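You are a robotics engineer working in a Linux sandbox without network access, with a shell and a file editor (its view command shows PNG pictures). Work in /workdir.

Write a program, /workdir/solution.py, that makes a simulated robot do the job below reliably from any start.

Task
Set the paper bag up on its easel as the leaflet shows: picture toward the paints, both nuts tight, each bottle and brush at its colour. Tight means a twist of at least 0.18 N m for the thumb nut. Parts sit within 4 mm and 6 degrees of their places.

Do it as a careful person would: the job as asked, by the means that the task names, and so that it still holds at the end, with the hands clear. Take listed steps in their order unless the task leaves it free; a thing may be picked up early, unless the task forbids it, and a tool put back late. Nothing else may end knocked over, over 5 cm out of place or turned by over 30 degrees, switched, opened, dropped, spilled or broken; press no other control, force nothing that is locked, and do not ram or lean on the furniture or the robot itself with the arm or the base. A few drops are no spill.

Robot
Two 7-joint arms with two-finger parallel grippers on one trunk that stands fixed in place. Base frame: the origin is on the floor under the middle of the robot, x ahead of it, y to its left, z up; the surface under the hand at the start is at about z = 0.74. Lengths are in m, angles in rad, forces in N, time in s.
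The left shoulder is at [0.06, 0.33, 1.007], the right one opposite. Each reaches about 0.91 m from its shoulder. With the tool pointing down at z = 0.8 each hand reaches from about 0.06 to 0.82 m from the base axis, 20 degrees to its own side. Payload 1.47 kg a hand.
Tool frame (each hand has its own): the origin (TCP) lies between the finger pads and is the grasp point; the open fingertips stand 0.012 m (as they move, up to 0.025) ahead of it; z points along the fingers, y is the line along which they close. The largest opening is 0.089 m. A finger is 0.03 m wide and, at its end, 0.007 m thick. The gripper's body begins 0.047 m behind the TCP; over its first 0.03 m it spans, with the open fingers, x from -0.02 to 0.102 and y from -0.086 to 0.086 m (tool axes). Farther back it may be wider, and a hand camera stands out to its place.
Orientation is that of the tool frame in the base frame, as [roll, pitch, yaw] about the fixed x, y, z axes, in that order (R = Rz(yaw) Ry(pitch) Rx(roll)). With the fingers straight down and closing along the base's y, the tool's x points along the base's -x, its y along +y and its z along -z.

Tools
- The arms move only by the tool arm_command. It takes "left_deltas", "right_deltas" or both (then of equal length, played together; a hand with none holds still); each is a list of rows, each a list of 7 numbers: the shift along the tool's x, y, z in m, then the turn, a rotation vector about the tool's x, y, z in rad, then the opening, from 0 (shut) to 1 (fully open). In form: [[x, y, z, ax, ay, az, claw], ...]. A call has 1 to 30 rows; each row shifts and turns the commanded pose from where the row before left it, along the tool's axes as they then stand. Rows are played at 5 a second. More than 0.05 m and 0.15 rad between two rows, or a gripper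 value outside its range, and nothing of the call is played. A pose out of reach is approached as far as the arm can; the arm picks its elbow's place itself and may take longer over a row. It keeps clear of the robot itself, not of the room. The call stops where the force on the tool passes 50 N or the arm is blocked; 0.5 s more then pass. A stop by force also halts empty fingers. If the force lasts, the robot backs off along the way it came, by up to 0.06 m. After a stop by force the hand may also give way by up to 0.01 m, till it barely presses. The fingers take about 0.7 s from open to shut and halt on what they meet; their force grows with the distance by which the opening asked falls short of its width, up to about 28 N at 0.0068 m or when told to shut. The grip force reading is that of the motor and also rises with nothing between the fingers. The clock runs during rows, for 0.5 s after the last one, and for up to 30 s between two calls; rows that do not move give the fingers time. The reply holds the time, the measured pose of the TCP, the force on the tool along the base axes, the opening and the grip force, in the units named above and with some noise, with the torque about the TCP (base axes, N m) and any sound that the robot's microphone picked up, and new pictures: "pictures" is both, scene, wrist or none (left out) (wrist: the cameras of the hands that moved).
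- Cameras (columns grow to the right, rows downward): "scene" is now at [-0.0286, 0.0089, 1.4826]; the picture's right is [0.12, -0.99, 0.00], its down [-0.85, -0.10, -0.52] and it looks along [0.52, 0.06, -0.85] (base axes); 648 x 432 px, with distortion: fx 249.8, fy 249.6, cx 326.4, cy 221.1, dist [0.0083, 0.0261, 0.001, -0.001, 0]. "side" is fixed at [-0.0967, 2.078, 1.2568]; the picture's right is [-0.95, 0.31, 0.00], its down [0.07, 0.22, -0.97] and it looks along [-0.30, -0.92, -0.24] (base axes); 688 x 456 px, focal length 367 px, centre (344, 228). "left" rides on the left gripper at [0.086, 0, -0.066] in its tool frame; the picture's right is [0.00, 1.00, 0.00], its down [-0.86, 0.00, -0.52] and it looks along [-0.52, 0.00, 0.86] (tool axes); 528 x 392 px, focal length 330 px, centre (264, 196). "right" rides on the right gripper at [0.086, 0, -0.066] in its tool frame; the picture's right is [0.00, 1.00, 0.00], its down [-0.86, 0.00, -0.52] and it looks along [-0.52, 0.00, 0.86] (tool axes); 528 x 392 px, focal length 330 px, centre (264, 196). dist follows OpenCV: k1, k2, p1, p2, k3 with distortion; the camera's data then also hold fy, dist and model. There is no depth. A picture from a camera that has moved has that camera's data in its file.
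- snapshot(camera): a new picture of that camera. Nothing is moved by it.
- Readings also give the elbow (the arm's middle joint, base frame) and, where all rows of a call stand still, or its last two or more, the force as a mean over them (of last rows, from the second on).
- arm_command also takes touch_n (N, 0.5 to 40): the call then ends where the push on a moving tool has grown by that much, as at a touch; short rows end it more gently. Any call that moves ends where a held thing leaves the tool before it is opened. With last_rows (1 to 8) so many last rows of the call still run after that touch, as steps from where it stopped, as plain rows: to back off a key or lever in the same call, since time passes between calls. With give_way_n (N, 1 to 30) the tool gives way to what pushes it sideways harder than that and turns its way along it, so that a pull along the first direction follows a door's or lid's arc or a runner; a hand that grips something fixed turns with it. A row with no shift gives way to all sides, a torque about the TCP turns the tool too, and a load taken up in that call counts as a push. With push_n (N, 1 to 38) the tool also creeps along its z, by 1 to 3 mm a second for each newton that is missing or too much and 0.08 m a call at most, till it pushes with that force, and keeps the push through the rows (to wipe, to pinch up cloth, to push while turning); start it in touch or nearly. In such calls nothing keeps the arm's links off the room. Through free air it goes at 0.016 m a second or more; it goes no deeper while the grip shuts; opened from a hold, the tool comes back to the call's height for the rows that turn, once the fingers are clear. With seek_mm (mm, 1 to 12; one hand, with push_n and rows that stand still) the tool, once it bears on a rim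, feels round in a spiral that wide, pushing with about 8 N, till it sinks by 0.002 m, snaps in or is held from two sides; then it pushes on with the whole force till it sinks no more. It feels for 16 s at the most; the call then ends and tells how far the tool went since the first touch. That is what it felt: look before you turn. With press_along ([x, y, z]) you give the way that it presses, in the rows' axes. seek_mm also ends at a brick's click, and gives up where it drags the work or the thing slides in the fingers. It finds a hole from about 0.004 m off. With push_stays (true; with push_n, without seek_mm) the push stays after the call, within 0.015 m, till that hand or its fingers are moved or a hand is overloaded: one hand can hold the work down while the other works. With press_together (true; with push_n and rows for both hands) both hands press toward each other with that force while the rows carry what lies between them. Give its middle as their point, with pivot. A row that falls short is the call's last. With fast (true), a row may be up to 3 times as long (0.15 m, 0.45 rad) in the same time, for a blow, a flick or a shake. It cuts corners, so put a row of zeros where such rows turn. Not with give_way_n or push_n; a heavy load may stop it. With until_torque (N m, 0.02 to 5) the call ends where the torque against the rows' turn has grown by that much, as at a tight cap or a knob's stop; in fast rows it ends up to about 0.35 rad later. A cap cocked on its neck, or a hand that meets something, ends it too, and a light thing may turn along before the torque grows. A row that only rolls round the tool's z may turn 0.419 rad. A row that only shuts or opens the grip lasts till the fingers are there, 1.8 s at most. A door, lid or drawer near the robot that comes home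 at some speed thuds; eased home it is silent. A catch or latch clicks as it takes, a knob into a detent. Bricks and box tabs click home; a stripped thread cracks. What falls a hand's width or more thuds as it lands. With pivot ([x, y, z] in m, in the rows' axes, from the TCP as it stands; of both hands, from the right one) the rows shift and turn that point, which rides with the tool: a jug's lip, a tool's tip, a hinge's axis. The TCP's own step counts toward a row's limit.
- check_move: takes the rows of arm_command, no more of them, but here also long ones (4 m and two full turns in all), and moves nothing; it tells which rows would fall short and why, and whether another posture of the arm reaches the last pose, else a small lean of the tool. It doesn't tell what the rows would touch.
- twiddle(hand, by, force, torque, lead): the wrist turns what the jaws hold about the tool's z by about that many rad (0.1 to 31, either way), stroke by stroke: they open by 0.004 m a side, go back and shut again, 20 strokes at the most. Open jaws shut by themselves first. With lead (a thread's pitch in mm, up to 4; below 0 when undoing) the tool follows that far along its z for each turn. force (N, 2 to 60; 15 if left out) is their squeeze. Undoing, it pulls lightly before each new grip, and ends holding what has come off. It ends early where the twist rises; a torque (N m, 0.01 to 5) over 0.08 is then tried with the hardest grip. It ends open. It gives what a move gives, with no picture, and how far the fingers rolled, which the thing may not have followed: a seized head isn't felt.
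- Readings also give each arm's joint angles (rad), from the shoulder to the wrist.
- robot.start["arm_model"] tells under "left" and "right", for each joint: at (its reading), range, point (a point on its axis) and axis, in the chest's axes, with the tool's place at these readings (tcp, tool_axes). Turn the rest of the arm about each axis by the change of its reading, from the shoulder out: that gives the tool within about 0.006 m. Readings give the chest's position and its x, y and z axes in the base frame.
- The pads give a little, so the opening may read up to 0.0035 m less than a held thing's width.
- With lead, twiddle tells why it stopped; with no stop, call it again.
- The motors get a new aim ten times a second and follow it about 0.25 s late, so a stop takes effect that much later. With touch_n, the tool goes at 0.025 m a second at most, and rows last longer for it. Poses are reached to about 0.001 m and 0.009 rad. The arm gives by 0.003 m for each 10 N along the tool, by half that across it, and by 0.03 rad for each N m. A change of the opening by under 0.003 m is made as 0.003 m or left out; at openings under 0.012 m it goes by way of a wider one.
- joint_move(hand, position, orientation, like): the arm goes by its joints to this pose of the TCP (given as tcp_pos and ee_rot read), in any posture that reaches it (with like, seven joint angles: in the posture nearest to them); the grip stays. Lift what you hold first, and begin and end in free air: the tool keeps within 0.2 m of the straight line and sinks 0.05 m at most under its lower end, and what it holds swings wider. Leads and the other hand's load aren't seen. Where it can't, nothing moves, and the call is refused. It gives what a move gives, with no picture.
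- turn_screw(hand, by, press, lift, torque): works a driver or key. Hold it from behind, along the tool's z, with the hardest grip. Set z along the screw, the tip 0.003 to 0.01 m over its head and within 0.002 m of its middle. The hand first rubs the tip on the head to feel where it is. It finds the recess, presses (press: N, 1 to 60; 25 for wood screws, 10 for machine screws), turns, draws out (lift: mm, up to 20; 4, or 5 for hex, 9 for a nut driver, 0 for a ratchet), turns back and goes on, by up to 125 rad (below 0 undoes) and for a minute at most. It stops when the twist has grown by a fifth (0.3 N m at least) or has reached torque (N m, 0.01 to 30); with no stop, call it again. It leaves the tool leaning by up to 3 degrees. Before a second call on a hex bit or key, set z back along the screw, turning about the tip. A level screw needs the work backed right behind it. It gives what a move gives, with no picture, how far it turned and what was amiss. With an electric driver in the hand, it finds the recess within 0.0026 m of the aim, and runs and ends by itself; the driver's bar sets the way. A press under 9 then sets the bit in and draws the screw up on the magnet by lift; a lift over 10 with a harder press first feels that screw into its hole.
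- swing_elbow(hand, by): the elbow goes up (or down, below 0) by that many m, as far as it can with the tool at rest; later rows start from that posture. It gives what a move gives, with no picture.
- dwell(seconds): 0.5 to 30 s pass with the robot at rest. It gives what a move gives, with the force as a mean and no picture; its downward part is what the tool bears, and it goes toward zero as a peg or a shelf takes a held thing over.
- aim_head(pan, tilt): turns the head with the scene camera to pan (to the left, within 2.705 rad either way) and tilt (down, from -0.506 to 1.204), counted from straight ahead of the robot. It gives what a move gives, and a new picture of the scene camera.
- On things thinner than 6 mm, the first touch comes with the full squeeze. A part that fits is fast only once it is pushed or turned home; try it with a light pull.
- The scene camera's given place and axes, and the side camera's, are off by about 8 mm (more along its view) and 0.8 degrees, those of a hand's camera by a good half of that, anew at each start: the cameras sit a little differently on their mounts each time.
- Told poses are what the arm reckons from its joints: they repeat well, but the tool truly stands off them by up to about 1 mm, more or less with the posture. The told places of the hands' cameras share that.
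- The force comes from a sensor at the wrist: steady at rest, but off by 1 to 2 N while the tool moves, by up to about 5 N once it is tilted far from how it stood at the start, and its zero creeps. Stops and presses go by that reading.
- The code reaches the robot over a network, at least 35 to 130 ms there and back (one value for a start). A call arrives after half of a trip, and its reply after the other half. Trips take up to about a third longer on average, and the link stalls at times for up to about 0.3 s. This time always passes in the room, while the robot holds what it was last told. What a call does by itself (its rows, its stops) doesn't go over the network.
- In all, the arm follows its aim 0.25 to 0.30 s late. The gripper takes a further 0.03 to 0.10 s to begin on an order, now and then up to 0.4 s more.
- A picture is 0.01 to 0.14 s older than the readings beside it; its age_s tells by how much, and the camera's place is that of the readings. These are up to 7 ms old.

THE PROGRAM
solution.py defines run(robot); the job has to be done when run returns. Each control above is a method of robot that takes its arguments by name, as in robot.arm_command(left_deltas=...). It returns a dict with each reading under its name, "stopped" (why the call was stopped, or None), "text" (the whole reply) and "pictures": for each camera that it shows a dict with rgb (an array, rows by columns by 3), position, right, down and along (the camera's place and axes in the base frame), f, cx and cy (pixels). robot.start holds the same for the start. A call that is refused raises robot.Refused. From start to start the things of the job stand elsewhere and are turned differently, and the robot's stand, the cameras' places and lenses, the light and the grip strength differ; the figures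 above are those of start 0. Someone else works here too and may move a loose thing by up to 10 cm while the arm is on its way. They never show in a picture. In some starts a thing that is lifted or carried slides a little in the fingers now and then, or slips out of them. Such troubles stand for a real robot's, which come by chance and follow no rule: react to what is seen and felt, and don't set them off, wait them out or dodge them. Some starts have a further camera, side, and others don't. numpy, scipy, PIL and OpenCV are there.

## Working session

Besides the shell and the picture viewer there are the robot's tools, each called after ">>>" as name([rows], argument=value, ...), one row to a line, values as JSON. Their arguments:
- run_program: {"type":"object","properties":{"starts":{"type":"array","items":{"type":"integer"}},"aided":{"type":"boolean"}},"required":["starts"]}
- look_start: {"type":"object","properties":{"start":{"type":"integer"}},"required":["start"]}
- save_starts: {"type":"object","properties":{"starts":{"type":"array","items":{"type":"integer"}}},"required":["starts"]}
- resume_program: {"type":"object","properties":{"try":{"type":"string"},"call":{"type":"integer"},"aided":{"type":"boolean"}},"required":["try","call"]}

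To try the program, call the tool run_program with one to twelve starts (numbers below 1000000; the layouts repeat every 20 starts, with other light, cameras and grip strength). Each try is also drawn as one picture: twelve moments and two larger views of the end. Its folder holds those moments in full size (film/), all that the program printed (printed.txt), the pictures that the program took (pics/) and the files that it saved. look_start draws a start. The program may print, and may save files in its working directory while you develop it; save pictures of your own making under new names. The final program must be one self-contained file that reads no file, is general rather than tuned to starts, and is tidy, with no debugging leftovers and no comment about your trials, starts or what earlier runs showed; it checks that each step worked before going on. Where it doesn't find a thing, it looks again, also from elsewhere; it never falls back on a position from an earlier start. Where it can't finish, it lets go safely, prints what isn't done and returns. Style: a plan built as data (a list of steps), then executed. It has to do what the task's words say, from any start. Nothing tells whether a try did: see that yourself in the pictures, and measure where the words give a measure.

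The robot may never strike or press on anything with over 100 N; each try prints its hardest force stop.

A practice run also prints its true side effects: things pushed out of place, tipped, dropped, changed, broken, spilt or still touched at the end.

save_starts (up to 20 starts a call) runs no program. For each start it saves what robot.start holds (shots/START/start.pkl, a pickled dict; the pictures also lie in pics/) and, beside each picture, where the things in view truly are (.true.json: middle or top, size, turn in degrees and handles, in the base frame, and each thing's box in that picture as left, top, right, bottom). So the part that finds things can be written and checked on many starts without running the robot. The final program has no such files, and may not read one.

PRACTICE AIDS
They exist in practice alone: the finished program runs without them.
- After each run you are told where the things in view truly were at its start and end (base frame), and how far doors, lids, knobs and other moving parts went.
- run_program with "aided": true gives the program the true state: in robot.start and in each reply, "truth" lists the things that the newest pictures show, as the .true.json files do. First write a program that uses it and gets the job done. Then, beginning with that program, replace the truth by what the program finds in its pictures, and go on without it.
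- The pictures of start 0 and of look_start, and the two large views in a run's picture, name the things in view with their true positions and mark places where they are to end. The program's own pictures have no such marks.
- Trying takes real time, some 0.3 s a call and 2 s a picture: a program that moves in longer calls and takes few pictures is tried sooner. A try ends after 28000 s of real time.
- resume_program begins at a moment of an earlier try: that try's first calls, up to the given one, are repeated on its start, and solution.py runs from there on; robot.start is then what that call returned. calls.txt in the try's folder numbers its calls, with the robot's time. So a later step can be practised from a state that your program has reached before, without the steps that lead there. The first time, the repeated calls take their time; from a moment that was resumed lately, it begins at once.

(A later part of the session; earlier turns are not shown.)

```bash
cd /workdir && cat src/e_see.py
```

```text
# ------------------------------------------------------ finding the things

VIEW_PLAY = (0.7, 0.7, 0.7, 0.07, 0.07, 0.07)
MOUNT_PLAY = (4, 4, 7, 0.5, 0.5, 0.5)
LOOKS = np.array([turn(Z, way) @ turn(Y, -tilt) @ DOWN @ turn(Z, roll)
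                  for tilt in (0, 18, 36, 54, 72) for way in ALL_ROUND[:12 if tilt else 1] for roll in ALL_ROUND])


class Scene:
    """What is known of the table, and the means to find out more."""

    def __init__(self, robot):
        self.robot = robot
        self.left, self.right = self.arms = Arm(robot, 'left'), Arm(robot, 'right')
        self.head_mount = Body(None, EYE)
        self.parts = kit()
        self.base, self.board = Body(BASE), Body(BOARD)
        self.racks, self.table = Body(RACKS, EYE, self.board), Body(TABLE, EYE, self.board)
        self.keep_out = [Body(shape, EYE, self.board) for shape in [UNSURVEYED, *KEEP_OUT]]
        self.views = {}

    def other(self, arm):
        return self.left if arm is self.right else self.right

    def things(self, but=None):
        """All bodies that are known and can be seen."""
        found = [part for part in self.parts.values() if part.local is not None and part is not but]
        return [self.base, self.racks, self.board, *found]

    def obstacles(self, arm):
        if self.board.local is None:
            return planes_of([Body(UNKNOWN_ROOM, EYE), *self.other(arm).bodies()])
        lost = [Body(Shape([box(span(size + 40), span(size + 40), (0, size + 40), drawn=False)]),
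                     shift(*part.last_seen[:2], self.board.pose[2, 3]))
                for part in self.parts.values() if part.local is None and part.last_seen is not None for size in [part.kind.size[2]]]
        return planes_of([*self.things(arm.held), *lost, self.table, *self.keep_out, *self.other(arm).bodies()])

    def photo(self, arm=None):
        """A new picture from an arm's camera, or from the head."""
        camera = arm.side if arm else 'scene'
        picture = self.robot.snapshot(camera=camera)['pictures'][camera]
        blinds = [body for each in self.arms for body in each.bodies()[:1 if each is arm else 2]]
        return View(picture, arm.mount if arm else self.head_mount, blinds)

    def park(self, arm):
        """Takes the arm out of the way, and the other one first if that hems it in."""
        try:
            self.stand_aside(arm)
        except NoWay:
            self.stand_aside(self.other(arm))
            self.stand_aside(arm)

    def stand_aside(self, arm):
        if not arm.parked:
            poses = np.array([shift(x, arm.sign * y, 1120) @ turn(Z, yaw) @ DOWN
                              for x, y in ((330, 410), (330, 470), (300, 540)) for yaw in ALL_ROUND])
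            self.go_to_best(arm, poses, abs(arm.posture(poses).roll - arm.roll) / 60 - abs(poses[:, 1, 3]) / 100)
            if not arm.held and arm.jaws < WIDE_OPEN:
                arm.grip(WIDE_OPEN)
            arm.parked = True

    def move(self, arm, goal):
        """Takes the arm to goal, and the other one out of its way if need be.  A load is kept low and off the table's edge."""
        def risk(tools):
            x, y, height = carry(inv(self.board.pose) @ tools @ arm.held.local, arm.held.shape.middle)[:, 0].T
            return (height + 40) @ (1 + 3 * ramp(x, -40, -200) + ramp(x, 100, 200) + ramp(abs(y), 350, 500))

        other = self.other(arm)
        if arm.clearance(goal[None], planes_of(other.bodies()))[0] < 15:
            self.park(other)
        try:
            arm.travel(goal, self.obstacles(arm), arm.held and risk)
        except NoWay:
            if other.parked:
                raise
            self.park(other)
            arm.travel(goal, self.obstacles(arm), arm.held and risk)

    def back_off(self, arm, goals):
        """Goes straight toward that one of the goals to which the way is clearest."""
        planes = self.obstacles(arm)
        ways = [between(arm.aim, goal, 10, 5) for goal in goals]
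        least = min(4, arm.posture(arm.aim).slack)
        ways = [way[:np.argmin(np.r_[arm.posture(way).slack > least, False])] for way in ways]
        arm.play(max(filter(len, ways), key=lambda way: np.minimum(arm.clearance(way, planes), 3).mean() + len(way) / 8, default=[]))

    def get_clear(self, arm):
        """Draws the hand off whatever it touches, and out of the space in which a lost part may stand."""
        room = arm.clearance(arm.pose[None], self.obstacles(arm))[0]
        if room < 5:
            length = 40 - min(room, 0)
            away = shift(*40 * unit(arm.pose[:3, 3] - self.other(arm).pose[:3, 3])) @ arm.aim
            self.back_off(arm, [raised(arm.aim, length), arm.aim @ shift(z=-length), away])

    def go_to_best(self, arm, poses, costs, planes=None, accept=lambda pose: True):
        """Goes to the cheapest of the poses that is clear and can be reached."""
        planes = self.obstacles(arm) if planes is None else planes
        costs = costs + arm.strain(poses)
        order = np.argsort(costs)[:min(1200, np.isfinite(costs).sum())]
        fit = (pose for pose in poses[order] if accept(pose) and arm.clearance(pose[None], planes)[0] > 22)
        for pose in islice(fit, 5):
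            with suppress(NoWay):
                return arm.travel(pose, planes)
        raise NoWay(f'the {arm.side} hand finds no place to go to')

    def look(self, arm, target, distance, along, yaw=None, planes=None, past=()):
        """A picture of target from about that distance and along about that direction, past the given things."""
        aims = np.array([shift(*-reach * unit(np.array([aside, 0, 1]))) for reach in (distance, 1.25 * distance)
                         for aside in (0, 0.3, -0.3)])
        cameras = (shift(*target) @ LOOKS @ LENS @ shift(*-inv(LENS)[:3, :3] @ LENS[:3, 3]))[:, None] @ aims
        off_middle = np.tile([0, 0.5, 0.5, 0.7, 1.2, 1.2], len(LOOKS))
        cameras = cameras.reshape(-1, 4, 4)
        tools = cameras @ inv(LENS)
        costs = (off_middle + (angle_between(target - cameras[:, :3, 3], along) / 18) ** 2
                 + norm(tools[:, :3, 3] - arm.pose[:3, 3], axis=1) / 400)
        if yaw is None:
            costs += abs(arm.posture(tools).roll - arm.roll) / 120
        else:
            costs += (angle_between(tools[:, :3, 1], rotate(turn(Z, yaw), Y)) / 30) ** 2
        blinds = planes_of([*self.other(arm).bodies(), *past]) - [0, 0, 0, 10]
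        blinds = blinds[gaps(blinds, target[None])[0] > 0]
        self.go_to_best(arm, tools, costs, planes, lambda tool: entry(blinds, (tool @ LENS)[:3, 3], target[None])[0] > 1)
        return self.photo(arm)

    def look_over(self, arm, spot, distance, yaw, slant):
        """A picture of a spot on the board with the hand turned by yaw and the sight slanting from the upright."""
        yaw = arm.sign * yaw + heading(self.board.pose)
        along = rotate(turn(Z, yaw) @ turn(Y, -slant), -Z)
        return self.look(arm, carry(self.board.pose, (*spot, BASE_TOP))[0], distance, along, yaw)

    def find_easel(self):
        """Finds the base roughly from the head, or else from the hands."""
        def glances():
            yield self.photo()
            for arm in self.arms:
                self.park(arm)
            for pan, tilt in ((0, 0.95), (0.3, 0.8), (-0.3, 0.8)):
                self.robot.aim_head(pan=pan, tilt=tilt)
                yield self.photo()
            for arm in self.arms:
                yield self.look(arm, np.array([560, arm.sign * 80, TABLE_HEIGHT]), 450, X - 2 * Z)
                self.park(arm)
        for view in glances():
            fit, pose = spot_base(view)
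            if fit > 0.7:
                self.base.put(pose)
                self.board.put(pose)
                return
        raise Trouble('the base is nowhere to be seen')

    def survey(self, side):
        """Learns from several views of the base how this hand's camera sits, then looks over its half of the board."""
        arm = getattr(self, side)
        self.park(self.other(arm))
        first, views = not self.views, []
        for yaw, slant in ((0, 38), (90, 12), (180, 0), (270, 32)):
            view = self.look_over(arm, (0, 0), 270, yaw, slant)
            if first and not views:
                fit, pose = spot_base(view)
                if fit < 0.6:
                    raise Trouble('the base is not where the head saw it')
                self.base.put(pose)
                self.board.put(pose)
            seen, _ = climb(BASE, self.base.pose, self.base.pose, (6, 6, 5, 0.5, 0.5, 0.8), [(view, view.depth([]))], 12)
            view.local = inv(view.camera) @ self.base.pose @ inv(seen) @ view.camera
            views.append(view)
        spread = (10, 10, 0.3, 0.05, 0.05, 2) if first else (0.5, 0.5, 0.2, 0.02, 0.02, 0.1)
        adjust(views, [self.base], {self.base: (self.base.pose, spread)},
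               loose={arm.mount: MOUNT_PLAY, **dict.fromkeys(views, VIEW_PLAY)})
        if agreement(self.base, views, [self.base])[0] < 0.5:
            raise Trouble(f'the {side} camera does not make out the base')
        self.base.put(levelled(self.base.pose))
        if first:
            self.board.put(self.base.pose)
        views += [self.look_over(arm, (-60, arm.sign * 290), 340, yaw, slant) for yaw, slant in ((270, 5), (90, 25), (20, 38))]
        self.views[side] = views

    def take_stock(self):
        """Finds the board and every part in the survey's pictures."""
        views = [view for side in self.views.values() for view in side]
        sights = [(view, view.depth([self.base])) for view in views]
        for spread in (3, 40):
            pose, _ = climb(RACKS, self.board.pose, self.board.pose, (spread, spread, 0, 0, 0, spread / 6), sights)
            self.board.put(pose)
            adjust(views, [self.board, self.racks], {self.board: (pose, (2, 2, 0.01, 0.01, 0.01, 0.3))}, [self.base])
            if agreement(self.racks, views, self.things())[0] > 0.35:
                break
        missing = [part for part in sorted(self.parts.values(), key=lambda part: not part.racks) if not self.search(part, views)]
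        for part in missing:
            with suppress(Trouble):
                self.find(part)
        self.keep_out = [body for body in self.keep_out if body.shape is not UNSURVEYED]
        self.views.clear()

    def headroom(self, points, but):
        """How far each point is above what is under it."""
        share = entry(planes_of([self.table, *self.things(but)]), self.board.pose[:3, 3] + 1e7 * Z, points.reshape(-1, 3))
        return ((np.minimum(share, 1.0001) - 1) * 1e7).reshape(points.shape[:-1])

    def resting(self, part, poses):
        """The poses, raised or lowered until the part rests on what is under it."""
        room = self.headroom(carry(poses, part.shape.rims[::len(part.shape.rims) // 60 + 1]), part).min(1)
        return twist(room[:, None] * [0, 0, -1, 0, 0, 0]) @ poses

    def likely_spots(self, part, sights):
        """The places on the table at which the pictures agree best on the part's colour."""
        ground = carry(self.board.pose, np.mgrid[-232:190:6, -640:465:6, :1].reshape(3, -1).T)
        ground[:, 2] -= self.headroom(ground, part)
        points = np.vstack([ground + height * Z for height in (5, 13, 24, 40, 60)])
        votes = np.zeros(len(points))
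        for view, depth in sights:
            local = carry(inv(view.camera), points)
            pixels = view.pixels(local)
            cells = view.index(pixels)
            shown = cv2.blur(view.colours[part.kind.colour] / 100, (5, 5))
            votes += shown[cells] * (view.inside(pixels) & (local[:, 2] < depth[cells]) & (local[:, 2] > 30))
        for twin in self.things(part):
            if twin.shape is part.shape:
                votes[gaps(twin.planes, points).min(-1) < 8] = 0
        for _ in range(4):
            spot = points[votes.argmax()]
            if votes.max() > 0.3:
                yield spot
            votes[norm((points - spot)[:, :2], axis=1) < 30] = 0

    @staticmethod
    def nearest(sights, points):
        """The few sights that show these points best."""
        def size(sight):
            view, depth = sight
            local = carry(inv(view.camera), points)
            pixels = view.pixels(local)
            shown = view.inside(pixels) & (local[:, 2] > 30) & (local[:, 2] < depth[view.index(pixels)] + 4)
            return (shown / norm(local, axis=1)).sum()
        return sorted(filter(size, sights), key=size)[-4:]

    def in_work_area(self, points):
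        return gaps(Body(WORK_AREA, self.board.pose).planes, points).min(-1) < 0

    def seeds(self, part, sights):
        """Yields batches of poses to try: resting where the part's colour shows, and along straight edges."""
        def turned(count, rests):
            return twist(RANDOM.uniform(0, 360, (count, 1)) * [0, 0, 0, 0, 0, 1]) @ RANDOM.choice(rests, count)

        def placed(turns, points, spot):
            turns[:, :3, 3] = spot - rotate(turns, points[:, None])[:, 0]
            return turns

        for spot, rest in product(self.likely_spots(part, sights), part.kind.rests) if part.kind is not upright() else []:
            yield self.resting(part, placed(turned(600, [rest]), RANDOM.choice(part.shape.rims, (600, 2)).mean(1), spot))
        if part.kind.size.max() > 120:
            ends, support = lines_in_space(sights)
            support *= self.in_work_area(ends).all(1)
            for _ in range(12):
                if support.max(initial=0) > 0:
                    a, b = ends[support.argmax()]
                    way, turns, edges = unit(b - a), turned(8000, part.kind.rests), RANDOM.choice(part.shape.edges, 8000)
                    along = unit(rotate(turns, edges[:, None, 3:6])[:, 0])
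                    along *= np.sign(along @ way + 1e-9)[:, None]
                    near = np.argsort(-along @ way + RANDOM.uniform(0, 0.2, 8000))[:1000]
                    swing = unit(np.cross(along, way)) * angle_between(along, way)[:, None]
                    yield placed((twist(np.c_[0 * swing, swing]) @ turns)[near], edges[near, :3], (a + b) / 2)
                    support *= (norm(np.cross(ends - a, way), axis=-1) > 10).any(1)

    def guesses(self, part, sights):
        """Yields lists of poses in which the part fits the pictures much alike, the best list first."""
        size = part.kind.size
        spread = np.r_[3 + size / 15, 700 / np.maximum(np.roll(size, 1), np.roll(size, 2)).clip(50, None)]
        slides = twist(np.linspace(-0.5, 0.5, 41)[:, None] * np.r_[size * (size == size.max()), 0, 0, 0])

        def best_of(poses):
            scores = np.concatenate([match(part.shape, some, sights, rough=True) for some in np.array_split(poses, 4)])
            scores -= 1e5 * ~self.in_work_area(carry(poses, part.shape.middle)[:, 0])
            return poses[scores.argmax()], scores.max()

        def polished(pose):
            return climb(part.shape, pose, pose @ shift(*part.shape.middle), spread,
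                         self.nearest(sights, carry(pose, part.shape.rims)) or sights, 10)

        starts = sorted(map(best_of, self.seeds(part, sights)), key=lambda guess: -guess[1])[:6]
        for pose, score in sorted((polished(pose) for pose, _ in starts), key=lambda guess: -guess[1])[:3]:
            rivals = [(pose, score), *(polished(best_of(pose @ alike @ slides)[0]) for alike in (EYE, *part.kind.lookalikes))]
            yield [pose for pose, score in rivals if score > size.max() / 2]

    def shows(self, part, poses, spread, sights, pivot):
        """Fits the part near each of these poses, and keeps it at the one that the pictures show best, if any."""
        sights = self.nearest(sights, np.vstack([carry(pose, part.shape.rims) for pose in poses])) if poses else []
        views, fits = [view for view, _ in sights], []
        for pose in poses if views else []:
            part.put(pose)
            adjust(views, [part], {part: (shift(*carry(pose, pivot)[0]), spread)}, self.things())
            share, length = agreement(part, views, self.things())
            (balance,), (area,) = painted(part.shape, part.pose[None], sights)
            if share > 0.55 and length > 80 and balance > -0.6 * area - 50:
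                fits.append(((share - 0.5) * length + COLOUR_WEIGHT * balance, part.pose))
        part.put(max(fits, key=lambda fit: fit[0], default=(0, None))[1])
        return bool(fits)

    def homes(self, part):
        """The poses in which a rack or the easel would hold the part."""
        seat = self.base.pose @ part.place
        nearby = part.last_seen is not None and norm((part.last_seen - seat[:3, 3])[:2]) < 60
        return [self.board.pose @ rack for rack in part.racks] + [seat] * bool(nearby)

    def at_home(self, part):
        return any(norm(untwist(inv(home) @ part.pose)) < 8 for home in self.homes(part))

    def search(self, part, views):
        """Looks for the part in these pictures: in the racks and on the easel first, then anywhere and lying anyhow."""
        others = self.things(part)
        sights = [(view.without(others), view.depth(others)) for view in views]
        part.put(None)
        for home in self.homes(part):
            middle = carry(home, part.shape.middle)[0]
            taken = any(other.shape is not BOARD and norm(other.middle - middle) < 20 for other in others)
            rivals = [home @ alike for alike in (EYE, *part.kind.lookalikes) if alike[2, 2] > 0]
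            if not taken and self.shows(part, rivals, (1, 1, 0.3, 1, 1, 1.5), sights, pivot=(0, 0, 0)):
                return True
        for rivals in self.guesses(part, sights) if sights else []:
            if self.shows(part, rivals, (3, 3, 3, 6, 6, 6), sights, pivot=part.shape.middle):
                self.square_up(part)
                outline = carry(part.pose, np.vstack([part.shape.edges[:, :3], part.shape.corners]))
                gap, room = gaps(planes_of([self.table, *others]), outline).min(), self.headroom(outline, part).min()
                twin = any(other.shape is part.shape and norm(other.middle - part.middle) < 13 for other in others)
                if abs(gap) < 6 and not twin and sum(norm(part.middle - spot) < 8 for spot in part.mistaken) < 2:
                    self.lay_down(part, raised(part.pose, -room * (abs(room) < 2)))
                    return True
                part.put(None)
        return False

    @staticmethod
    def lay_down(part, pose):
        """Takes the part to be at this pose; a round one with its x axis as far down as may be."""
        axis = pose[:3, 2]
        slant = turn(Z, np.degrees(np.arctan2(axis[1], axis[0]))) @ turn(Y, angle_between(axis, Z))
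        part.put(shift(*pose[:3, 3]) @ slant if part.kind.round else pose)

    def square_up(self, part):
        """Takes a part that stands all but level as level, and one that has no top as right side up."""
        middle = part.shape.middle
        if part.kind.flips and part.pose[2, 2] < -0.45:
            part.put(part.pose @ shift(*middle) @ turn(Y, 180) @ shift(*-middle))
        level = levelled(part.pose @ shift(*middle)) @ shift(*-middle)
        if norm(carry(level, part.shape.corners) - carry(part.pose, part.shape.corners), axis=1).max() < 1.8:
            part.put(level, part.parent)

    def look_twice(self, point, distance, aside):
        """Pictures of a point from above and from both sides, with the nearer hand."""
        arm, views = min(self.arms, key=lambda arm: norm(arm.shoulder - point) + 1000 * bool(arm.held)), []
        self.park(self.other(arm))
        for along in (0.15 * X - Z + 0.4 * aside, 0.15 * X - Z - 0.4 * aside):
            with suppress(NoWay):
                views.append(self.look(arm, point, distance, along))
        return views

    def find(self, part):
        """Looks about for a part until it is found: where it was last seen, and then all over the table."""
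        spots = [(x, y) for y in (0, -280, 280, -500) for x in (-100, 100)]
        if part.last_seen is not None:
            here = carry(inv(self.board.pose), part.last_seen)[0, :2]
            spots = [here] + sorted(spots, key=lambda spot: norm(spot - here))
        views, distance = [], 310 + part.kind.size[2] / 2
        for arm in self.arms:
            self.get_clear(arm)
        for spot in spots:
            aside = rotate(turn(Z, RANDOM.uniform(40, 140)), X)
            views += self.look_twice(carry(self.board.pose, (*spot, 20))[0], distance, aside)
            self.follow_base(views[-2:])
            if self.search(part, views[-6:]) and part.kind.lookalikes and not self.at_home(part):
                views += self.look_twice(part.middle, distance - 80, rotate(turn(Z, 90), aside))
                self.search(part, views[-4:])
            if part.local is not None:
                return
        part.mistaken = []
        raise Trouble(f'the {part.name} is nowhere to be seen')

    def follow_base(self, views):
        """Finds the base anew if the pictures do not show it where it was.  Returns whether it has moved."""
        known, (share, length) = self.base.local, agreement(self.base, views, self.things())
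        if share > 0.5 or length < 300:
            return False
        sights = [(view, view.depth([self.racks, *(arm.held for arm in self.arms if arm.held)])) for view in views]
        for start in chain([known], (pose for fit, pose in map(spot_base, views) if fit > 0.5)):
            start = raised(start, known[2, 3] - start[2, 3])
            self.base.put(climb(BASE, start, start, (6, 6, 0, 0, 0, 1.5), sights, 12)[0])
            if agreement(self.base, views, self.things())[0] > max(share + 0.15, 0.45):
                return True
        self.base.put(known)
        return False

    def gauge(self, part, views, frame, spread, wide=None):
        """Fits the part and the easel together, so that the cameras' errors drop out.

        spread tells how far the part may be off along frame's axes.  A pose as far off as wide
        is taken instead if the pictures clearly show it.  Returns whether the part shows.
        """
        posts = [each for each in self.parts.values() if each.seated and each is not part and each.kind in (upright(), bar())]
        things, loose = self.things(), dict.fromkeys(views, VIEW_PLAY)
        known = {body: body.local for body in (self.base, *posts, part)}

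        def fit(pose=None):
            for body, local in known.items():
                body.local = local
            if pose is not None:
                part.put(pose, part.parent)
            free = {self.base: (self.base.pose, (0.7, 0.7, 0.1, 0.01, 0.01, 0.2)),
                    **{each: (each.pose, (0.25, 0.25, 0.1, 0.2, 0.2, 0.3)) for each in posts}, part: (frame, spread)}
            adjust(views, list(known), free, things, loose)
            return part.pose

        def rating(pose, rival):
            part.put(pose, part.parent)
            return agreement(part, views, things, rival)

        def evidence(pose):
            share, length = rating(pose, pose @ shift(z=5))
            return (share - 0.4) * length

        best = fit()
        if self.follow_base(views):
            known[self.base] = self.base.local
            best = fit()
        sights = [(view, view.depth(self.things(part))) for view in views]
        if wide is not None:
            far, _ = climb(part.shape, best, frame, wide, sights, 12)
            far = fit(max((far @ shift(z=z) for z in np.arange(-3 * wide[2], 3 * wide[2], 1.2)), key=evidence))
            (share, length), (rival_share, _) = rating(far, best), rating(best, far)
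            best = far if length > 40 and share > max(rival_share + 0.15, 0.5) else fit()
        share, length = rating(best, None)
        (balance,), (area,) = painted(part.shape, best[None], sights)
        return share + 0.25 * balance / (area + 300) > 0.55 and length > 40

    def resight(self, part, view):
        """Whether the part still shows where it was known to be; if so, its pose is refined."""
        before, parent = part.pose, part.parent
        if self.gauge(part, [view], shift(*part.middle), (0.8, 0.8, 0.3, 0.3, 0.3, 0.6), (4, 4, 0.3, 1.2, 1.2, 3)):
            self.square_up(part)
            return True
        part.put(before, parent)
        return False
```

```bash
cd /workdir && cat src/c_vision.py; cat src/z_debug.py; cat t52.py
```

```text
# -------------------------------------------------------------------- vision

PLAIN, COLOUR_WEIGHT, FINE = (0.2, 0.3), 0.04, 8000


def ramp(values, low, high):
    return np.clip((values - low) / (high - low), 0, 1)


class View:
    """One picture, with where it was taken from and what of the robot stood in it."""

    def __init__(self, picture, mount, blinds=()):
        self.rgb, self.focal = picture['rgb'], picture['f']
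        self.centre = np.array([picture['cx'], picture['cy']]) - 0.5
        if 'dist' in picture:
            def lens(fy):
                return np.array([[self.focal, 0, self.centre[0]], [0, fy, self.centre[1]], [0, 0, 1]])
            self.rgb = cv2.undistort(self.rgb, lens(picture.get('fy', self.focal)), np.array(picture['dist']),
                                     None, lens(self.focal))
        axes = np.column_stack([picture['right'], picture['down'], picture['along']])
        self.told = twist([*np.multiply(picture['position'], 1000), *Rotation.from_matrix(axes).as_rotvec(True)])
        self.mount, self.local, self.blinds = mount, EYE, list(blinds)
        self.size, self.explained = np.array(self.rgb.shape[1::-1]), np.zeros(self.rgb.shape[:2], bool)

    @property
    def camera(self):
        return self.told @ self.mount.local @ self.local

    def pixels(self, local):
        return self.centre + self.focal * local[..., :2] / np.maximum(local[..., 2:], 1)

    def project(self, points):
        return self.pixels(carry(inv(self.camera), points))

    def inside(self, pixels, border=3):
        return ((pixels > border) & (pixels < self.size - 1 - border)).all(-1)

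    def index(self, pixels):
        cells = np.clip(pixels + 0.5, 0, self.size - 1).astype(int)
        return cells[..., 1], cells[..., 0]

    def depth(self, bodies):
        """Picture of the depth at which the given bodies or the robot block the sight."""
        size = self.size // 4
        grid = np.mgrid[:size[1], :size[0]][::-1].reshape(2, -1).T * 4 + 1.5
        eye = self.camera[:3, 3]
        depth = entry(planes_of(self.blinds + list(bodies)), eye, eye + self.rays(grid))
        return cv2.resize(np.minimum(depth, 9999).reshape(size[::-1]).astype(np.int16), tuple(self.size),
                          interpolation=cv2.INTER_NEAREST)

    def without(self, bodies):
        """A copy in which the edges and the wood of the given bodies count for nothing."""
        rest, known = copy(self), np.zeros(self.size[::-1], np.uint8)
        for body in bodies:
            known[self.index(self.pixels(edge_offsets(body, self, bodies, 1).local))] = 1
        rest.explained = cv2.dilate(known, np.ones((5, 5))) > 0
        rest.ridges = self.ridges
        wood = self.depth(body for body in bodies if body.shape is not BOARD) < 9999
        rest.colours = {**self.colours, 'pine': np.where(wood, np.minimum(self.colours['pine'], 0), self.colours['pine'])}
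        return rest

    def rays(self, pixels):
        return rotate(self.camera, np.concatenate([(pixels - self.centre) / self.focal, np.ones_like(pixels[..., :1])], -1))

    def segments(self):
        """The ends of the straight edges in the picture that are not explained."""
        detector = cv2.createLineSegmentDetector(quant=1.2)
        found = [detector.detect(np.ascontiguousarray(self.rgb[..., channel]))[0] for channel in (0, 2)]
        ends = np.vstack([np.zeros((0, 1, 4))] + [each for each in found if each is not None]).reshape(-1, 2, 2)
        along = self.index(np.linspace(ends[:, 0], ends[:, 1], 9))
        fresh = (~self.explained & (self.depth([]) == 9999))[along].mean(0) * norm(ends[:, 0] - ends[:, 1], axis=1)
        return ends[np.argsort(-fresh)[:min(90, (fresh > 22).sum())]]

    @cached_property
    def slopes(self):
        """Colour gradients along the columns and the rows, in FINE parts of the brightness there."""
        smooth = cv2.GaussianBlur(self.rgb.astype(np.float32), (0, 0), 0.7)
        level = cv2.GaussianBlur(smooth.mean(2), (0, 0), 2.5)[..., None] + 35
        return [np.int16(FINE * cv2.Sobel(smooth, -1, *order) / 8 / level) for order in ((1, 0), (0, 1))]

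    @cached_property
    def ridges(self):
        """For sharp and for rough matching: how well each pixel lies on an edge of each of 8 directions, up to 255."""
        sharp = []
        for angle in np.arange(8) * np.pi / 8:
            cos, sin = np.float32(np.cos(angle)), np.float32(np.sin(angle))
            across = norm(self.slopes[1] * cos - self.slopes[0] * sin, axis=2)
            along = norm(self.slopes[0] * cos + self.slopes[1] * sin, axis=2)
            strength = np.maximum(across - along, 0)
            sharp.append(np.uint8(255 * strength / (strength + 0.06 * FINE) + 0.5))
        rough = [cv2.GaussianBlur(cv2.dilate(layer, np.ones((3, 3))), (0, 0), 2) for layer in sharp]
        return np.array(sharp), np.array(rough)

    def edginess(self, cells, steps, rough):
        """How much better than plain ground these cells lie on unexplained edges along these steps."""
        bearings = np.round(np.arctan2(steps[..., 1], steps[..., 0]) * 8 / np.pi).astype(int) % 8
        return np.minimum(self.ridges[rough][(bearings, *cells)] / 255 - PLAIN[rough], ~self.explained[cells])

    @cached_property
    def colours(self):
        """For each colour of the kit: a picture that is 100 where it shows and -100 where it does not."""
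        hue, sat, value = cv2.split(cv2.cvtColor(cv2.blur(self.rgb, (2, 2), anchor=(0, 0)).astype(np.float32),
                                                 cv2.COLOR_RGB2HSV))
        light = value / np.percentile(value, 80)

        def tint(middle, width, least):
            off = np.abs((hue - middle + 180) % 360 - 180)
            return ramp(off, width + 4, width - 4) * ramp(sat, least - 0.06, least + 0.06) * ramp(light, 0.08, 0.16)

        dark, woody = ramp(light, 0.42, 0.3) * ramp(sat, 0.75, 0.6), tint(35, 10, 0.25)
        shown = {'teal': tint(183, 22, 0.35), 'ochre': tint(39, 9, 0.72), 'blue': tint(222, 20, 0.33),
                 'red': tint(2, 14, 0.55), 'rust': tint(23, 8, 0.68), 'green': tint(125, 42, 0.28),
                 'black': dark, 'white': ramp(sat, 0.28, 0.2) * ramp(light, 0.4, 0.7),
                 'kraft': 0.5 * woody, 'pine': woody * (0.5 + 0.25 * ramp(light, 0.9, 1.1))}
        return {name: np.int8(200 * share - 100) for name, share in shown.items()}


def drawn_edges(edges, to_camera, view):
    """Points in the camera's frame, pixels, steps in the picture, and which samples face the camera."""
    local = carry(to_camera, edges[:, :3])
    eye = inv(to_camera)[..., None, :3, 3] - edges[:, :3]
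    grazing = 0.2 * norm(eye, axis=-1) * (edges[:, 6:9] == edges[:, 9:12]).all(1)
    one, other = dot(eye, edges[:, 6:9]) > grazing, dot(eye, edges[:, 9:12]) > grazing
    pixels = view.pixels(local)
    steps = view.pixels(local + rotate(to_camera, edges[:, 3:6])) - pixels
    shown = np.where(edges[:, 12] > 0, one != other, one | other) & (local[..., 2] > 20) & view.inside(pixels)
    return local, pixels, steps, shown


def painted(shape, poses, sights):
    """For each pose: by how many pixels the shape's colours outweigh others where they should show, and out of how many."""
    balance, total = np.zeros((2, len(poses)))
    for (view, depth), (colour, skin) in product(sights, shape.skins):
        to_camera = inv(view.camera) @ poses
        local = carry(to_camera, skin[:, :3])
        pixels, ahead = view.pixels(local), np.maximum(local[..., 2], 40)
        cells = view.index(pixels)
        area = np.maximum(-dot(rotate(to_camera, skin[:, 3:6]), local), 0) * skin[:, 6] * view.focal ** 2 / ahead ** 3
        area *= view.inside(pixels) & (ahead < depth[cells] + 4)
        balance += dot(area, view.colours[colour][cells] / 100)
        total += area.sum(-1)
    return balance, total


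def match(shape, poses, sights, rough):
    """How well the shape at each pose explains the edges and colours in the (view, depth) pairs."""
    score = COLOUR_WEIGHT * painted(shape, poses, sights)[0]
    thin = max(1, len(shape.edges) // (250 if rough else 600)) | 1
    for view, depth in sights:
        local, pixels, steps, shown = drawn_edges(shape.edges[::thin], inv(view.camera) @ poses, view)
        cells = view.index(pixels)
        fit = view.edginess(cells, steps, rough)
        score += thin * dot(fit * (shown & (local[..., 2] < depth[cells] + 4)), np.minimum(norm(steps, axis=-1), 9))
    return score


def lines_in_space(sights):
    """The ends of the straight edges that two pictures may have in common, and how well all pictures show them."""
    ends = [np.zeros((0, 2, 3))]
    for (one, ours), (other, theirs) in combinations([(view, view.segments()) for view, _ in sights], 2):
        eye, rays = one.camera[:3, 3], one.rays(ours)
        normals = unit(np.cross(*np.swapaxes(other.rays(theirs), 0, 1)))
        with np.errstate(all='ignore'):
            depths = (normals @ (other.camera[:3, 3] - eye))[:, None, None] / np.einsum('mi,nki->mnk', normals, rays)
        points = eye + np.nan_to_num(depths).clip(0, 9999)[..., None] * rays
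        middles = other.project(points.mean(2))
        shared = dot(middles - theirs[:, None, 0], middles - theirs[:, None, 1]) < 0
        ends.append(points[shared & ((depths > 100) & (depths < 800)).all(-1)])
    ends = np.concatenate(ends)
    support = np.zeros(len(ends))
    for view, depth in sights:
        local = carry(inv(view.camera), np.linspace(ends[:, 0], ends[:, 1], 12))
        pixels = view.pixels(local)
        cells, steps = view.index(pixels), pixels[-1] - pixels[0]
        shown = view.inside(pixels) & (local[..., 2] < depth[cells] + 4)
        support += (view.edginess(cells, steps, rough=True) * shown).mean(0) * norm(steps, axis=1).clip(0, 90)
    return ends, support


def climb(shape, pose, frame, spread, sights, rounds=8):
    """The best matching pose near the given one; spread tells how far it may be off along frame's axes."""
    spread = np.asarray(spread, float)
    mean, scatter = np.zeros(6), np.eye(6)
    for k in range(rounds):
        trials = np.vstack([np.zeros(6), mean, RANDOM.multivariate_normal(mean, scatter, 240 if k else 480)])
        poses = frame @ twist(trials * spread) @ inv(frame) @ pose
        scores = match(shape, poses, sights, rough=k < rounds / 2)
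        order = np.argsort(-scores + 0.004 * abs(scores.max()) * dot(trials, trials))
        elite = trials[order[:16]]
        mean, scatter = elite[:8].mean(0), 0.8 * np.cov(elite.T) + 0.2 * scatter
    return poses[order[0]], scores[order[0]]


def edge_offsets(body, view, blockers, reach):
    """Visible edge samples of a body, with how far off and how strong the picture's nearest edge is."""
    local, pixels, steps, shown = drawn_edges(body.shape.edges, inv(view.camera) @ body.pose, view)
    eye = view.camera[:3, 3]
    points = carry(body.pose, body.shape.edges[shown, :3])
    solids = np.concatenate([planes_of(blockers) + [0, 0, 0, 0.8], planes_of(view.blinds) - [0, 0, 0, 1]])
    free = entry(solids, eye, points) > 1 - 1.5 / norm(points - eye, axis=1)
    local, pixels, steps = local[shown][free], pixels[shown][free], steps[shown][free]
    if not len(local):
        return SimpleNamespace(local=local, normal=pixels, **dict.fromkeys(('offset', 'length', 'strength'), np.zeros(0)))
    along = unit(steps)
    normal = along[:, ::-1] * [1, -1]
    offsets = np.arange(-reach - 0.5, reach + 0.6, 0.5)
    slope = 0
    for side in (-1, 0, 1):
        spots = (pixels + side * along)[:, None] + offsets[:, None] * normal[:, None]
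        parts = [cv2.remap(layer, spots.astype(np.float32), None, cv2.INTER_CUBIC) for layer in view.slopes]
        slope = slope + (parts[0] * normal[:, :1, None] + parts[1] * normal[:, 1:, None]) / 3
    profile = norm(slope, axis=2) / FINE
    left, middle, right = profile[:, :-2], profile[:, 1:-1], profile[:, 2:]
    worth = ((middle >= left) & (middle > right)) * middle / (middle + 0.05) * np.exp(-(offsets[1:-1] / reach) ** 2)
    best = np.arange(len(local)), worth.argmax(1)
    fine = (left[best] - right[best]) / np.minimum(left[best] - 2 * middle[best] + right[best], -1e-9) / 4
    return SimpleNamespace(local=local, normal=normal, offset=offsets[1:-1][best[1]] + np.clip(fine, -0.3, 0.3),
                           length=np.minimum(norm(steps, axis=1), 6),
                           strength=(worth[best] > 0) * ramp(middle[best], 0.012, 0.06))


def agreement(body, views, bodies, rival=None):
    """The share of the body's visible edges that the pictures show, and their length in pixels.

    With a rival pose, only those edges count that tell the two poses apart.
    """
    shown, length = 0, 0
    for view in views:
        edges = edge_offsets(body, view, bodies, 2)
        edges.length = edges.length * ~view.explained[view.index(view.pixels(edges.local))]
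        if rival is not None:
            moved = view.pixels(carry(inv(view.camera) @ rival @ inv(body.pose) @ view.camera, edges.local))
            edges.length = edges.length * ramp(abs(dot(moved - view.pixels(edges.local), edges.normal)), 1, 2.5)
        shown += edges.length @ (np.minimum(3 * edges.strength, 1) * np.exp(-(edges.offset / 1.1) ** 2))
        length += edges.length.sum()
    return shown / max(length, 1), length


def adjust(views, bodies, free, blockers=(), loose=(), reaches=(3, 3, 2, 2, 1.5, 1.5)):
    """Least squares fit of the bodies' edges to the pictures.

    free maps the bodies that may move to a frame and to how far they may be off along its axes;
    loose maps views and camera mounts to how far they may be off.  Returns each one's covariance.
    """
    loose = dict(loose)
    slots = {thing: slice(6 * k, 6 * k + 6) for k, thing in enumerate([*free, *loose])}
    starts = {body: (body.local, inv(body.pose) @ frame) for body, (frame, _) in free.items()}
    prior = np.concatenate([spread for _, spread in free.values()] + list(loose.values())).astype(float) ** -2
    state = np.concatenate([np.zeros(6 * len(free))] + [untwist(thing.local) for thing in loose])
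    solids = list(dict.fromkeys([*bodies, *blockers]))
    for reach in reaches:
        slopes, offsets, weights = [], [], []
        for view, body in product(views, bodies):
            edges = edge_offsets(body, view, solids, reach)
            depth = edges.local[:, 2:]
            pull = np.c_[edges.normal, -dot(edges.normal, edges.local[:, :2] / depth)] * view.focal / depth
            slope = np.zeros((len(pull), len(state)))
            for thing in (body, body.parent, view, view.mount):
                if thing in slots:
                    to_frame = inv(thing.pose @ starts[thing][1]) @ view.camera if thing in free else EYE
                    lever, way = carry(to_frame, edges.local), rotate(to_frame, pull if thing in free else -pull)
                    slope[:, slots[thing]] = np.c_[way, np.radians(np.cross(lever, way))]
            slopes.append(slope)
            offsets.append(edges.offset)
            weights.append(edges.strength * edges.length / 4)
        slope, offset, weight = np.vstack(slopes), np.concatenate(offsets), np.concatenate(weights)
        step = np.zeros(len(state))
        for scale in (reach, reach / 2, reach / 3):
            trusted = slope.T * weight / (1 + ((offset - slope @ step) / scale) ** 2) ** 2
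            covariance = inv(trusted @ slope + np.diag(prior))
            step = covariance @ (trusted @ offset - prior * state)
        state += step
        for thing, slot in slots.items():
            local, frame = starts.get(thing, (EYE, EYE))
            thing.local = local @ frame @ twist(state[slot]) @ inv(frame)
    return {thing: covariance[slot, slot] for thing, slot in slots.items()}


def spot_base(view):
    """Where the base's pattern of holes and marks best fits the picture, and how well."""
    scale, size = 3, 380
    pattern = np.full((56, 100, 3), (150, 115, 75), np.float32)
    for outline, colour in [(BASE_OUTLINE, (225, 190, 135)), *BASE_HOLES, *BASE_MARKS]:
        corners = (outline[:, ::-1] / scale + (49.5, 27.5)) * 16
        cv2.fillConvexPoly(pattern, corners.round().astype(np.int32), colour, shift=4)
    pattern = cv2.GaussianBlur(pattern, (0, 0), 0.8)
    grid = (np.mgrid[:size, :size].reshape(2, -1).T - size / 2) * scale
    best = -1, None
    for yaw in range(-88, 90, 4):
        plan = shift(550, 0, TABLE_HEIGHT + BOARD_THICKNESS) @ turn(Z, yaw)
        pixels = view.project(carry(plan, np.c_[grid, np.full(len(grid), BASE_TOP)])).astype(np.float32)
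        above = cv2.remap(view.rgb, pixels.reshape(size, size, 2), None, cv2.INTER_LINEAR).astype(np.float32)
        fits = cv2.matchTemplate(above, pattern, cv2.TM_CCOEFF_NORMED)
        cell = np.unravel_index(np.nan_to_num(fits).argmax(), fits.shape)
        if fits[cell] > best[0]:
            best = fits[cell], plan @ shift(*(np.add(cell, (27.5, 49.5)) - size / 2) * scale)
    return best




# ---- development add-on
import pickle as _pickle, time as _time, traceback as _tb, os as _os
np.set_printoptions(suppress=True, linewidth=200, precision=2)
_L = SimpleNamespace(n=0, events=[], t=0.0, calls=0, truth=None, job=None, depth=0)
def _say(*a):
    with open('dbg.txt', 'a') as f: print(f'[{_L.t:6.1f} #{_L.calls}]', ' ' * _L.depth, *a, file=f)
def _log(e):
    with open('log.pkl', 'ab') as f: _pickle.dump(e, f)
class _Robot:
    def __init__(s, r): s.r, s.start, s.Refused = r, r.start, r.Refused
    def __getattr__(s, name):
        def call(**k):
            _L.calls += 1
            rep = getattr(s.r, name)(**k)
            _L.t = float(rep.get('time', _L.t) or _L.t); _L.last = rep
            if rep.get('truth'): _L.truth = rep['truth']
            _log(('call', _L.calls, name, k, {a: b for a, b in rep.items() if a != 'pictures'}))
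            if name == 'check_move' and 'fall short' in rep['text']: _say('check_move:', rep['text'][:300].replace('\n', ' '))
            if rep.get('stopped'):
                side = 'left' if 'left_deltas' in k else 'right'
                if 'changed by as much' not in rep['stopped']: _say('   stop:', rep['stopped'][:120], np.array(rep[side + '_wrist_force']), np.array(rep[side + '_ft_torque']))
            for line in rep['text'].split('\n') if name != 'check_move' else []:
                if not line.startswith(('time', 'left_', 'right_', 'chest', 'head pan', 'stops so far', 'stopped in', 'left joints allow', 'right joints allow', 'picture')) and name not in ('snapshot', 'swing_elbow'): _say('   TEXT', line[:200])
            return rep
        return call
def _name(job, x):
    if x is None: return None
    for k in ('left', 'right', 'base', 'board'):
        if getattr(job, k) is x: return k
    return x.name
def _state(job):
    return dict(parts={k: (p.local, _name(job, p.parent), p.seated, p.tight, p.hold, p.last_seen) for k, p in job.parts.items()}, base=job.base.local, board=job.board.local,
                arms={a.side: dict(pose=a.pose, opening=a.opening, elbow=a.elbow, mount=a.mount.local, held=_name(job, a.held), parked=a.parked, roll=a.roll, aim=a.aim, jaws=a.jaws, sag=a.sag) for a in job.arms},
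                surveyed=len(job.keep_out) == len(KEEP_OUT))
def _arg(job, a):
    if isinstance(a, View): return ('view', a.n, a.local)
    if isinstance(a, (Part, Arm)): return ('thing', _name(job, a))
    if isinstance(a, list): return ('list', [_arg(job, b) for b in a])
    if isinstance(a, SimpleNamespace): return ('other', None)
    return ('plain', a)
def _true(part):
    words = {'upright': 'upright', 'bag': 'gift bag', 'bar': 'slotted', 'nut': 'thumb nut', 'red bottle': 'red craft', 'green bottle': 'pine craft', 'black brush': 'black mop', 'blue brush': 'blue mop'}
    key = [w for k, w in words.items() if k in part.name][0] if part.name != 'bar' else 'slotted'
    c = [t for t in _L.truth or [] if key in t['name']]
    if not c or part.local is None: return ''
    t = min(c, key=lambda t: norm(np.array(t['centre']) * 1000 - part.middle))
    return f"err {(part.middle - np.array(t['centre']) * 1000).round(1)} true tilt {t.get('tilt')} yaw {t.get('yaw')}"
def _where(job, part):
    if part.local is None: return 'not found'
    return f'{untwist(inv(job.base.pose) @ part.pose).round(1)} {_true(part)}'
def _desc(arm, T):
    at = arm.posture(T); return f"{arm.side} tilt {angle_between(T[:3, 2], -Z):.0f} cam {T[:3, 0].round(1)} slack {at.slack:.0f} roll {at.roll:.0f} bend {at.bend:.0f}"
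def _wrap(name, before=None, after=None, log=False):
    f = getattr(Job, name)
    def g(job, *a, **k):
        if log: _log(('vision', _L.calls, name, [_arg(job, x) for x in a], _state(job)))
        if before: _say(name, before(job, *a))
        t = _time.process_time(); _L.depth += 1
        try: r = f(job, *a, **k)
        except Trouble as e: _say('!!', name, e); raise
        finally: _L.depth -= 1
        if after: _say(name, '->', after(job, r, *a), f'cpu {_time.process_time() - t:.1f}')
        return r
    g.__name__ = name; setattr(Job, name, g)
_photo = Scene.photo
def photo(job, arm=None):
    v = _photo(job, arm); _L.n += 1; v.n = _L.n
    pic = dict(list(_L.last['pictures'].values())[0]); pic['rgb'] = cv2.imencode('.png', pic['rgb'])[1]
    _log(('photo', _L.calls, v.n, arm and arm.side, pic, _state(job), _L.truth))
    return v
Scene.photo = photo
_wrap('find_easel', after=lambda j, r: untwist(j.base.pose))
_wrap('survey', after=lambda j, r, side: f"base {untwist(j.base.pose)} mount {untwist(getattr(j, side).mount.local)}")
_wrap('take_stock', after=lambda j, r: untwist(inv(j.base.pose) @ j.board.pose))
_wrap('search', after=lambda j, r, p, v: f'{p.name} {[x.n for x in v] if len(v) < 5 else ""} {_where(j, p)}', log=True)
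_wrap('find', before=lambda j, p, *a: p.name)
_wrap('resight', after=lambda j, r, p, v: f'{r} {p.name} [{v.n}] {_where(j, p)}', log=True)
_wrap('gauge', after=lambda j, r, p, v, *a: f'{r} {p.name} {[x.n for x in v]} {_where(j, p)} share {agreement(p, v, j.things())[0]:.2f}', log=True)
_wrap('pick', before=lambda j, p, pose, arm, grip, back: f'{p.name} {_desc(arm, pose @ grip.tool)} at {carry(grip.tool, [0, 0, fingertip(grip.width)])[0].round()}',
      after=lambda j, r, p, pose, arm, *a: f'opening {arm.opening:.1f}')
_wrap('lower_into', before=lambda j, arm, place: f'{arm.held.name} {_desc(arm, place.pose() @ inv(arm.held.local))} final {place.final} at {untwist(inv(j.base.pose) @ place.pose())}')
_wrap('measure_held', after=lambda j, r, arm: f'moved {r:.2f}')
_wrap('steer', after=lambda j, r, arm, pose, pace: f'{r} to {untwist(inv(j.seat(arm.held)) @ pose)[:3]} at {untwist(inv(j.seat(arm.held)) @ arm.held.pose)[:3]} F {arm.force}')
_rise = Arm.rise
def rise(arm, h, pace, **k):
    r = _rise(arm, h, pace, **k)
    if k and arm.held: _say('sink ->', r, untwist(inv(_L.job.seat(arm.held)) @ arm.held.pose)[:3], arm.force)
    return r
Arm.rise = rise
_init = Scene.__init__
def init(j, r): _init(j, r); _L.job = j
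Scene.__init__ = init
_wrap('watch', after=lambda j, r, arm, place: _desc(j.other(arm), j.other(arm).pose))
_wrap('confirm', after=lambda j, r, arm, p, pose: f'{r} {p.name}')
_wrap('choose_stroke', after=lambda j, r, p: f'{_desc(r[0], r[1])} sweep {r[2]}')
_wrap('choose_grip', after=lambda j, r, p, places: f'{bool(r)} {p.name} final {places and places[0].final}')
_wrap('tighten', before=lambda j, n: n)
_wrap('inspect', before=lambda j: '')
_wrap('finish', before=lambda j: '')
for _s in PLAN: _s.action = getattr(Job, _s.action.__name__)
DROPS = {}
_play, _luck = Arm.play, np.random.default_rng()
def play(arm, poses, **until):
    part = arm.held
    if _L.t > TIME_CAP: raise RuntimeError('time cap')
    if part and arm.jaws == 0 and not until and DROPS.get(part.name):
        k = DROPS[part.name][0]
        if k < min(len(poses), 28) or len(poses) > 28:
            k = min(k, 27); DROPS[part.name].pop(0); some = np.array(poses[:k + 2]); rows = arm.rows(some)
            for row in rows[k:]: row[6] = min(1, (arm.opening + 8) / 89)
            arm.read(arm.robot.arm_command(**{arm.side + '_deltas': rows})); arm.aim = some[-1]
            _say('DROP', part.name, k, untwist(inv(_L.job.base.pose) @ part.pose)); print('DROP', part.name)
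            arm.held, arm.dropped = None, True; part.lose(); raise Trouble('dropped')
        DROPS[part.name][0] -= len(poses)
    return _play(arm, poses, **until)
Arm.play = play
TIME_CAP = 1500
def drop_some(*groups):
    for group in groups: DROPS.setdefault(_luck.choice(group), []).append(int(_luck.integers(4, 22)))
def only(*words):
    PLAN[:] = SURVEY + [step(s.title, s.action, *s.arguments, after='find the parts') for s in LEAFLET if any(w in s.title for w in words)] + PLAN[-1:]
_run = run
def run(robot):
    _log({k: v for k, v in robot.start.items() if k != 'pictures'})
    try: _run(_Robot(robot))
    except Exception: _say(_tb.format_exc()); print(_tb.format_exc()[-200:])
    finally:
        _say('end; cpu', round(_time.process_time()), 'rss', __import__('resource').getrusage(0).ru_maxrss // 1024)
"""mock recovery of a dropped part: t52.py verbose name layouts cases"""
import mock,io,contextlib
from mock import *
CASES={'bag':[[19.2,221,36.3,2,-98.5,2.3],[28.6,217,24.5,-.3,-90.1,-.4],[-22.7,294.3,30,-29.6,-94.4,-33.7],[12.8,166,25.7,-78.9,-63,-78.5],[12.1,269,24.8,-3.5,90.1,3.5],
 [-117.6,182.7,20.1,57.8,-83,75.3],[48.4,271,24.7,0,-90,.2],[92.7,289,24.5,16.7,-88.7,16.6],[53,143.5,25.9,-63.3,73.3,62.7],[23.6,280,32.8,-.7,-95.7,-1],[-69,121.7,34,-54.7,80,51.3]]}
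verbose,name=int(sys.argv[1]),sys.argv[2]
plan=list(PLAN)
for n in eval(sys.argv[3]):
    res=''
    for c in eval(sys.argv[4]) if len(sys.argv)>4 else range(len(CASES[name])):
        def setup(j):
            j.find_easel(); j.take_stock()
            for nm in('right upright','left upright'): p=j.parts[nm]; p.put(j.base.pose@p.place,j.base); p.seated=True
            p=j.parts[name]; p.put(j.base.pose@twist(CASES[name][c])); p.last=p.pose
            for a in j.arms: j.park(a)
        mock.Job.setup=setup
        PLAN[:]=[step('s',setup),step('i',Job.install,name,after='s'),step('f',Job.finish)]
        out=io.StringIO()
        with contextlib.redirect_stdout(out): go(n)
        o=out.getvalue(); ok='is set up' in o; res+=(str(o.count(': pick')) if ok else '-')+('L' if 'LIMIT' in o or 'STRAIGHT' in o else ' ')
        if verbose>1 or verbose and not ok: print('\n'.join(l[:150] for l in dict.fromkeys(o.split('\n')) if 'watch' not in l))
    print(n,pk.basepos(n),res,flush=True)
```

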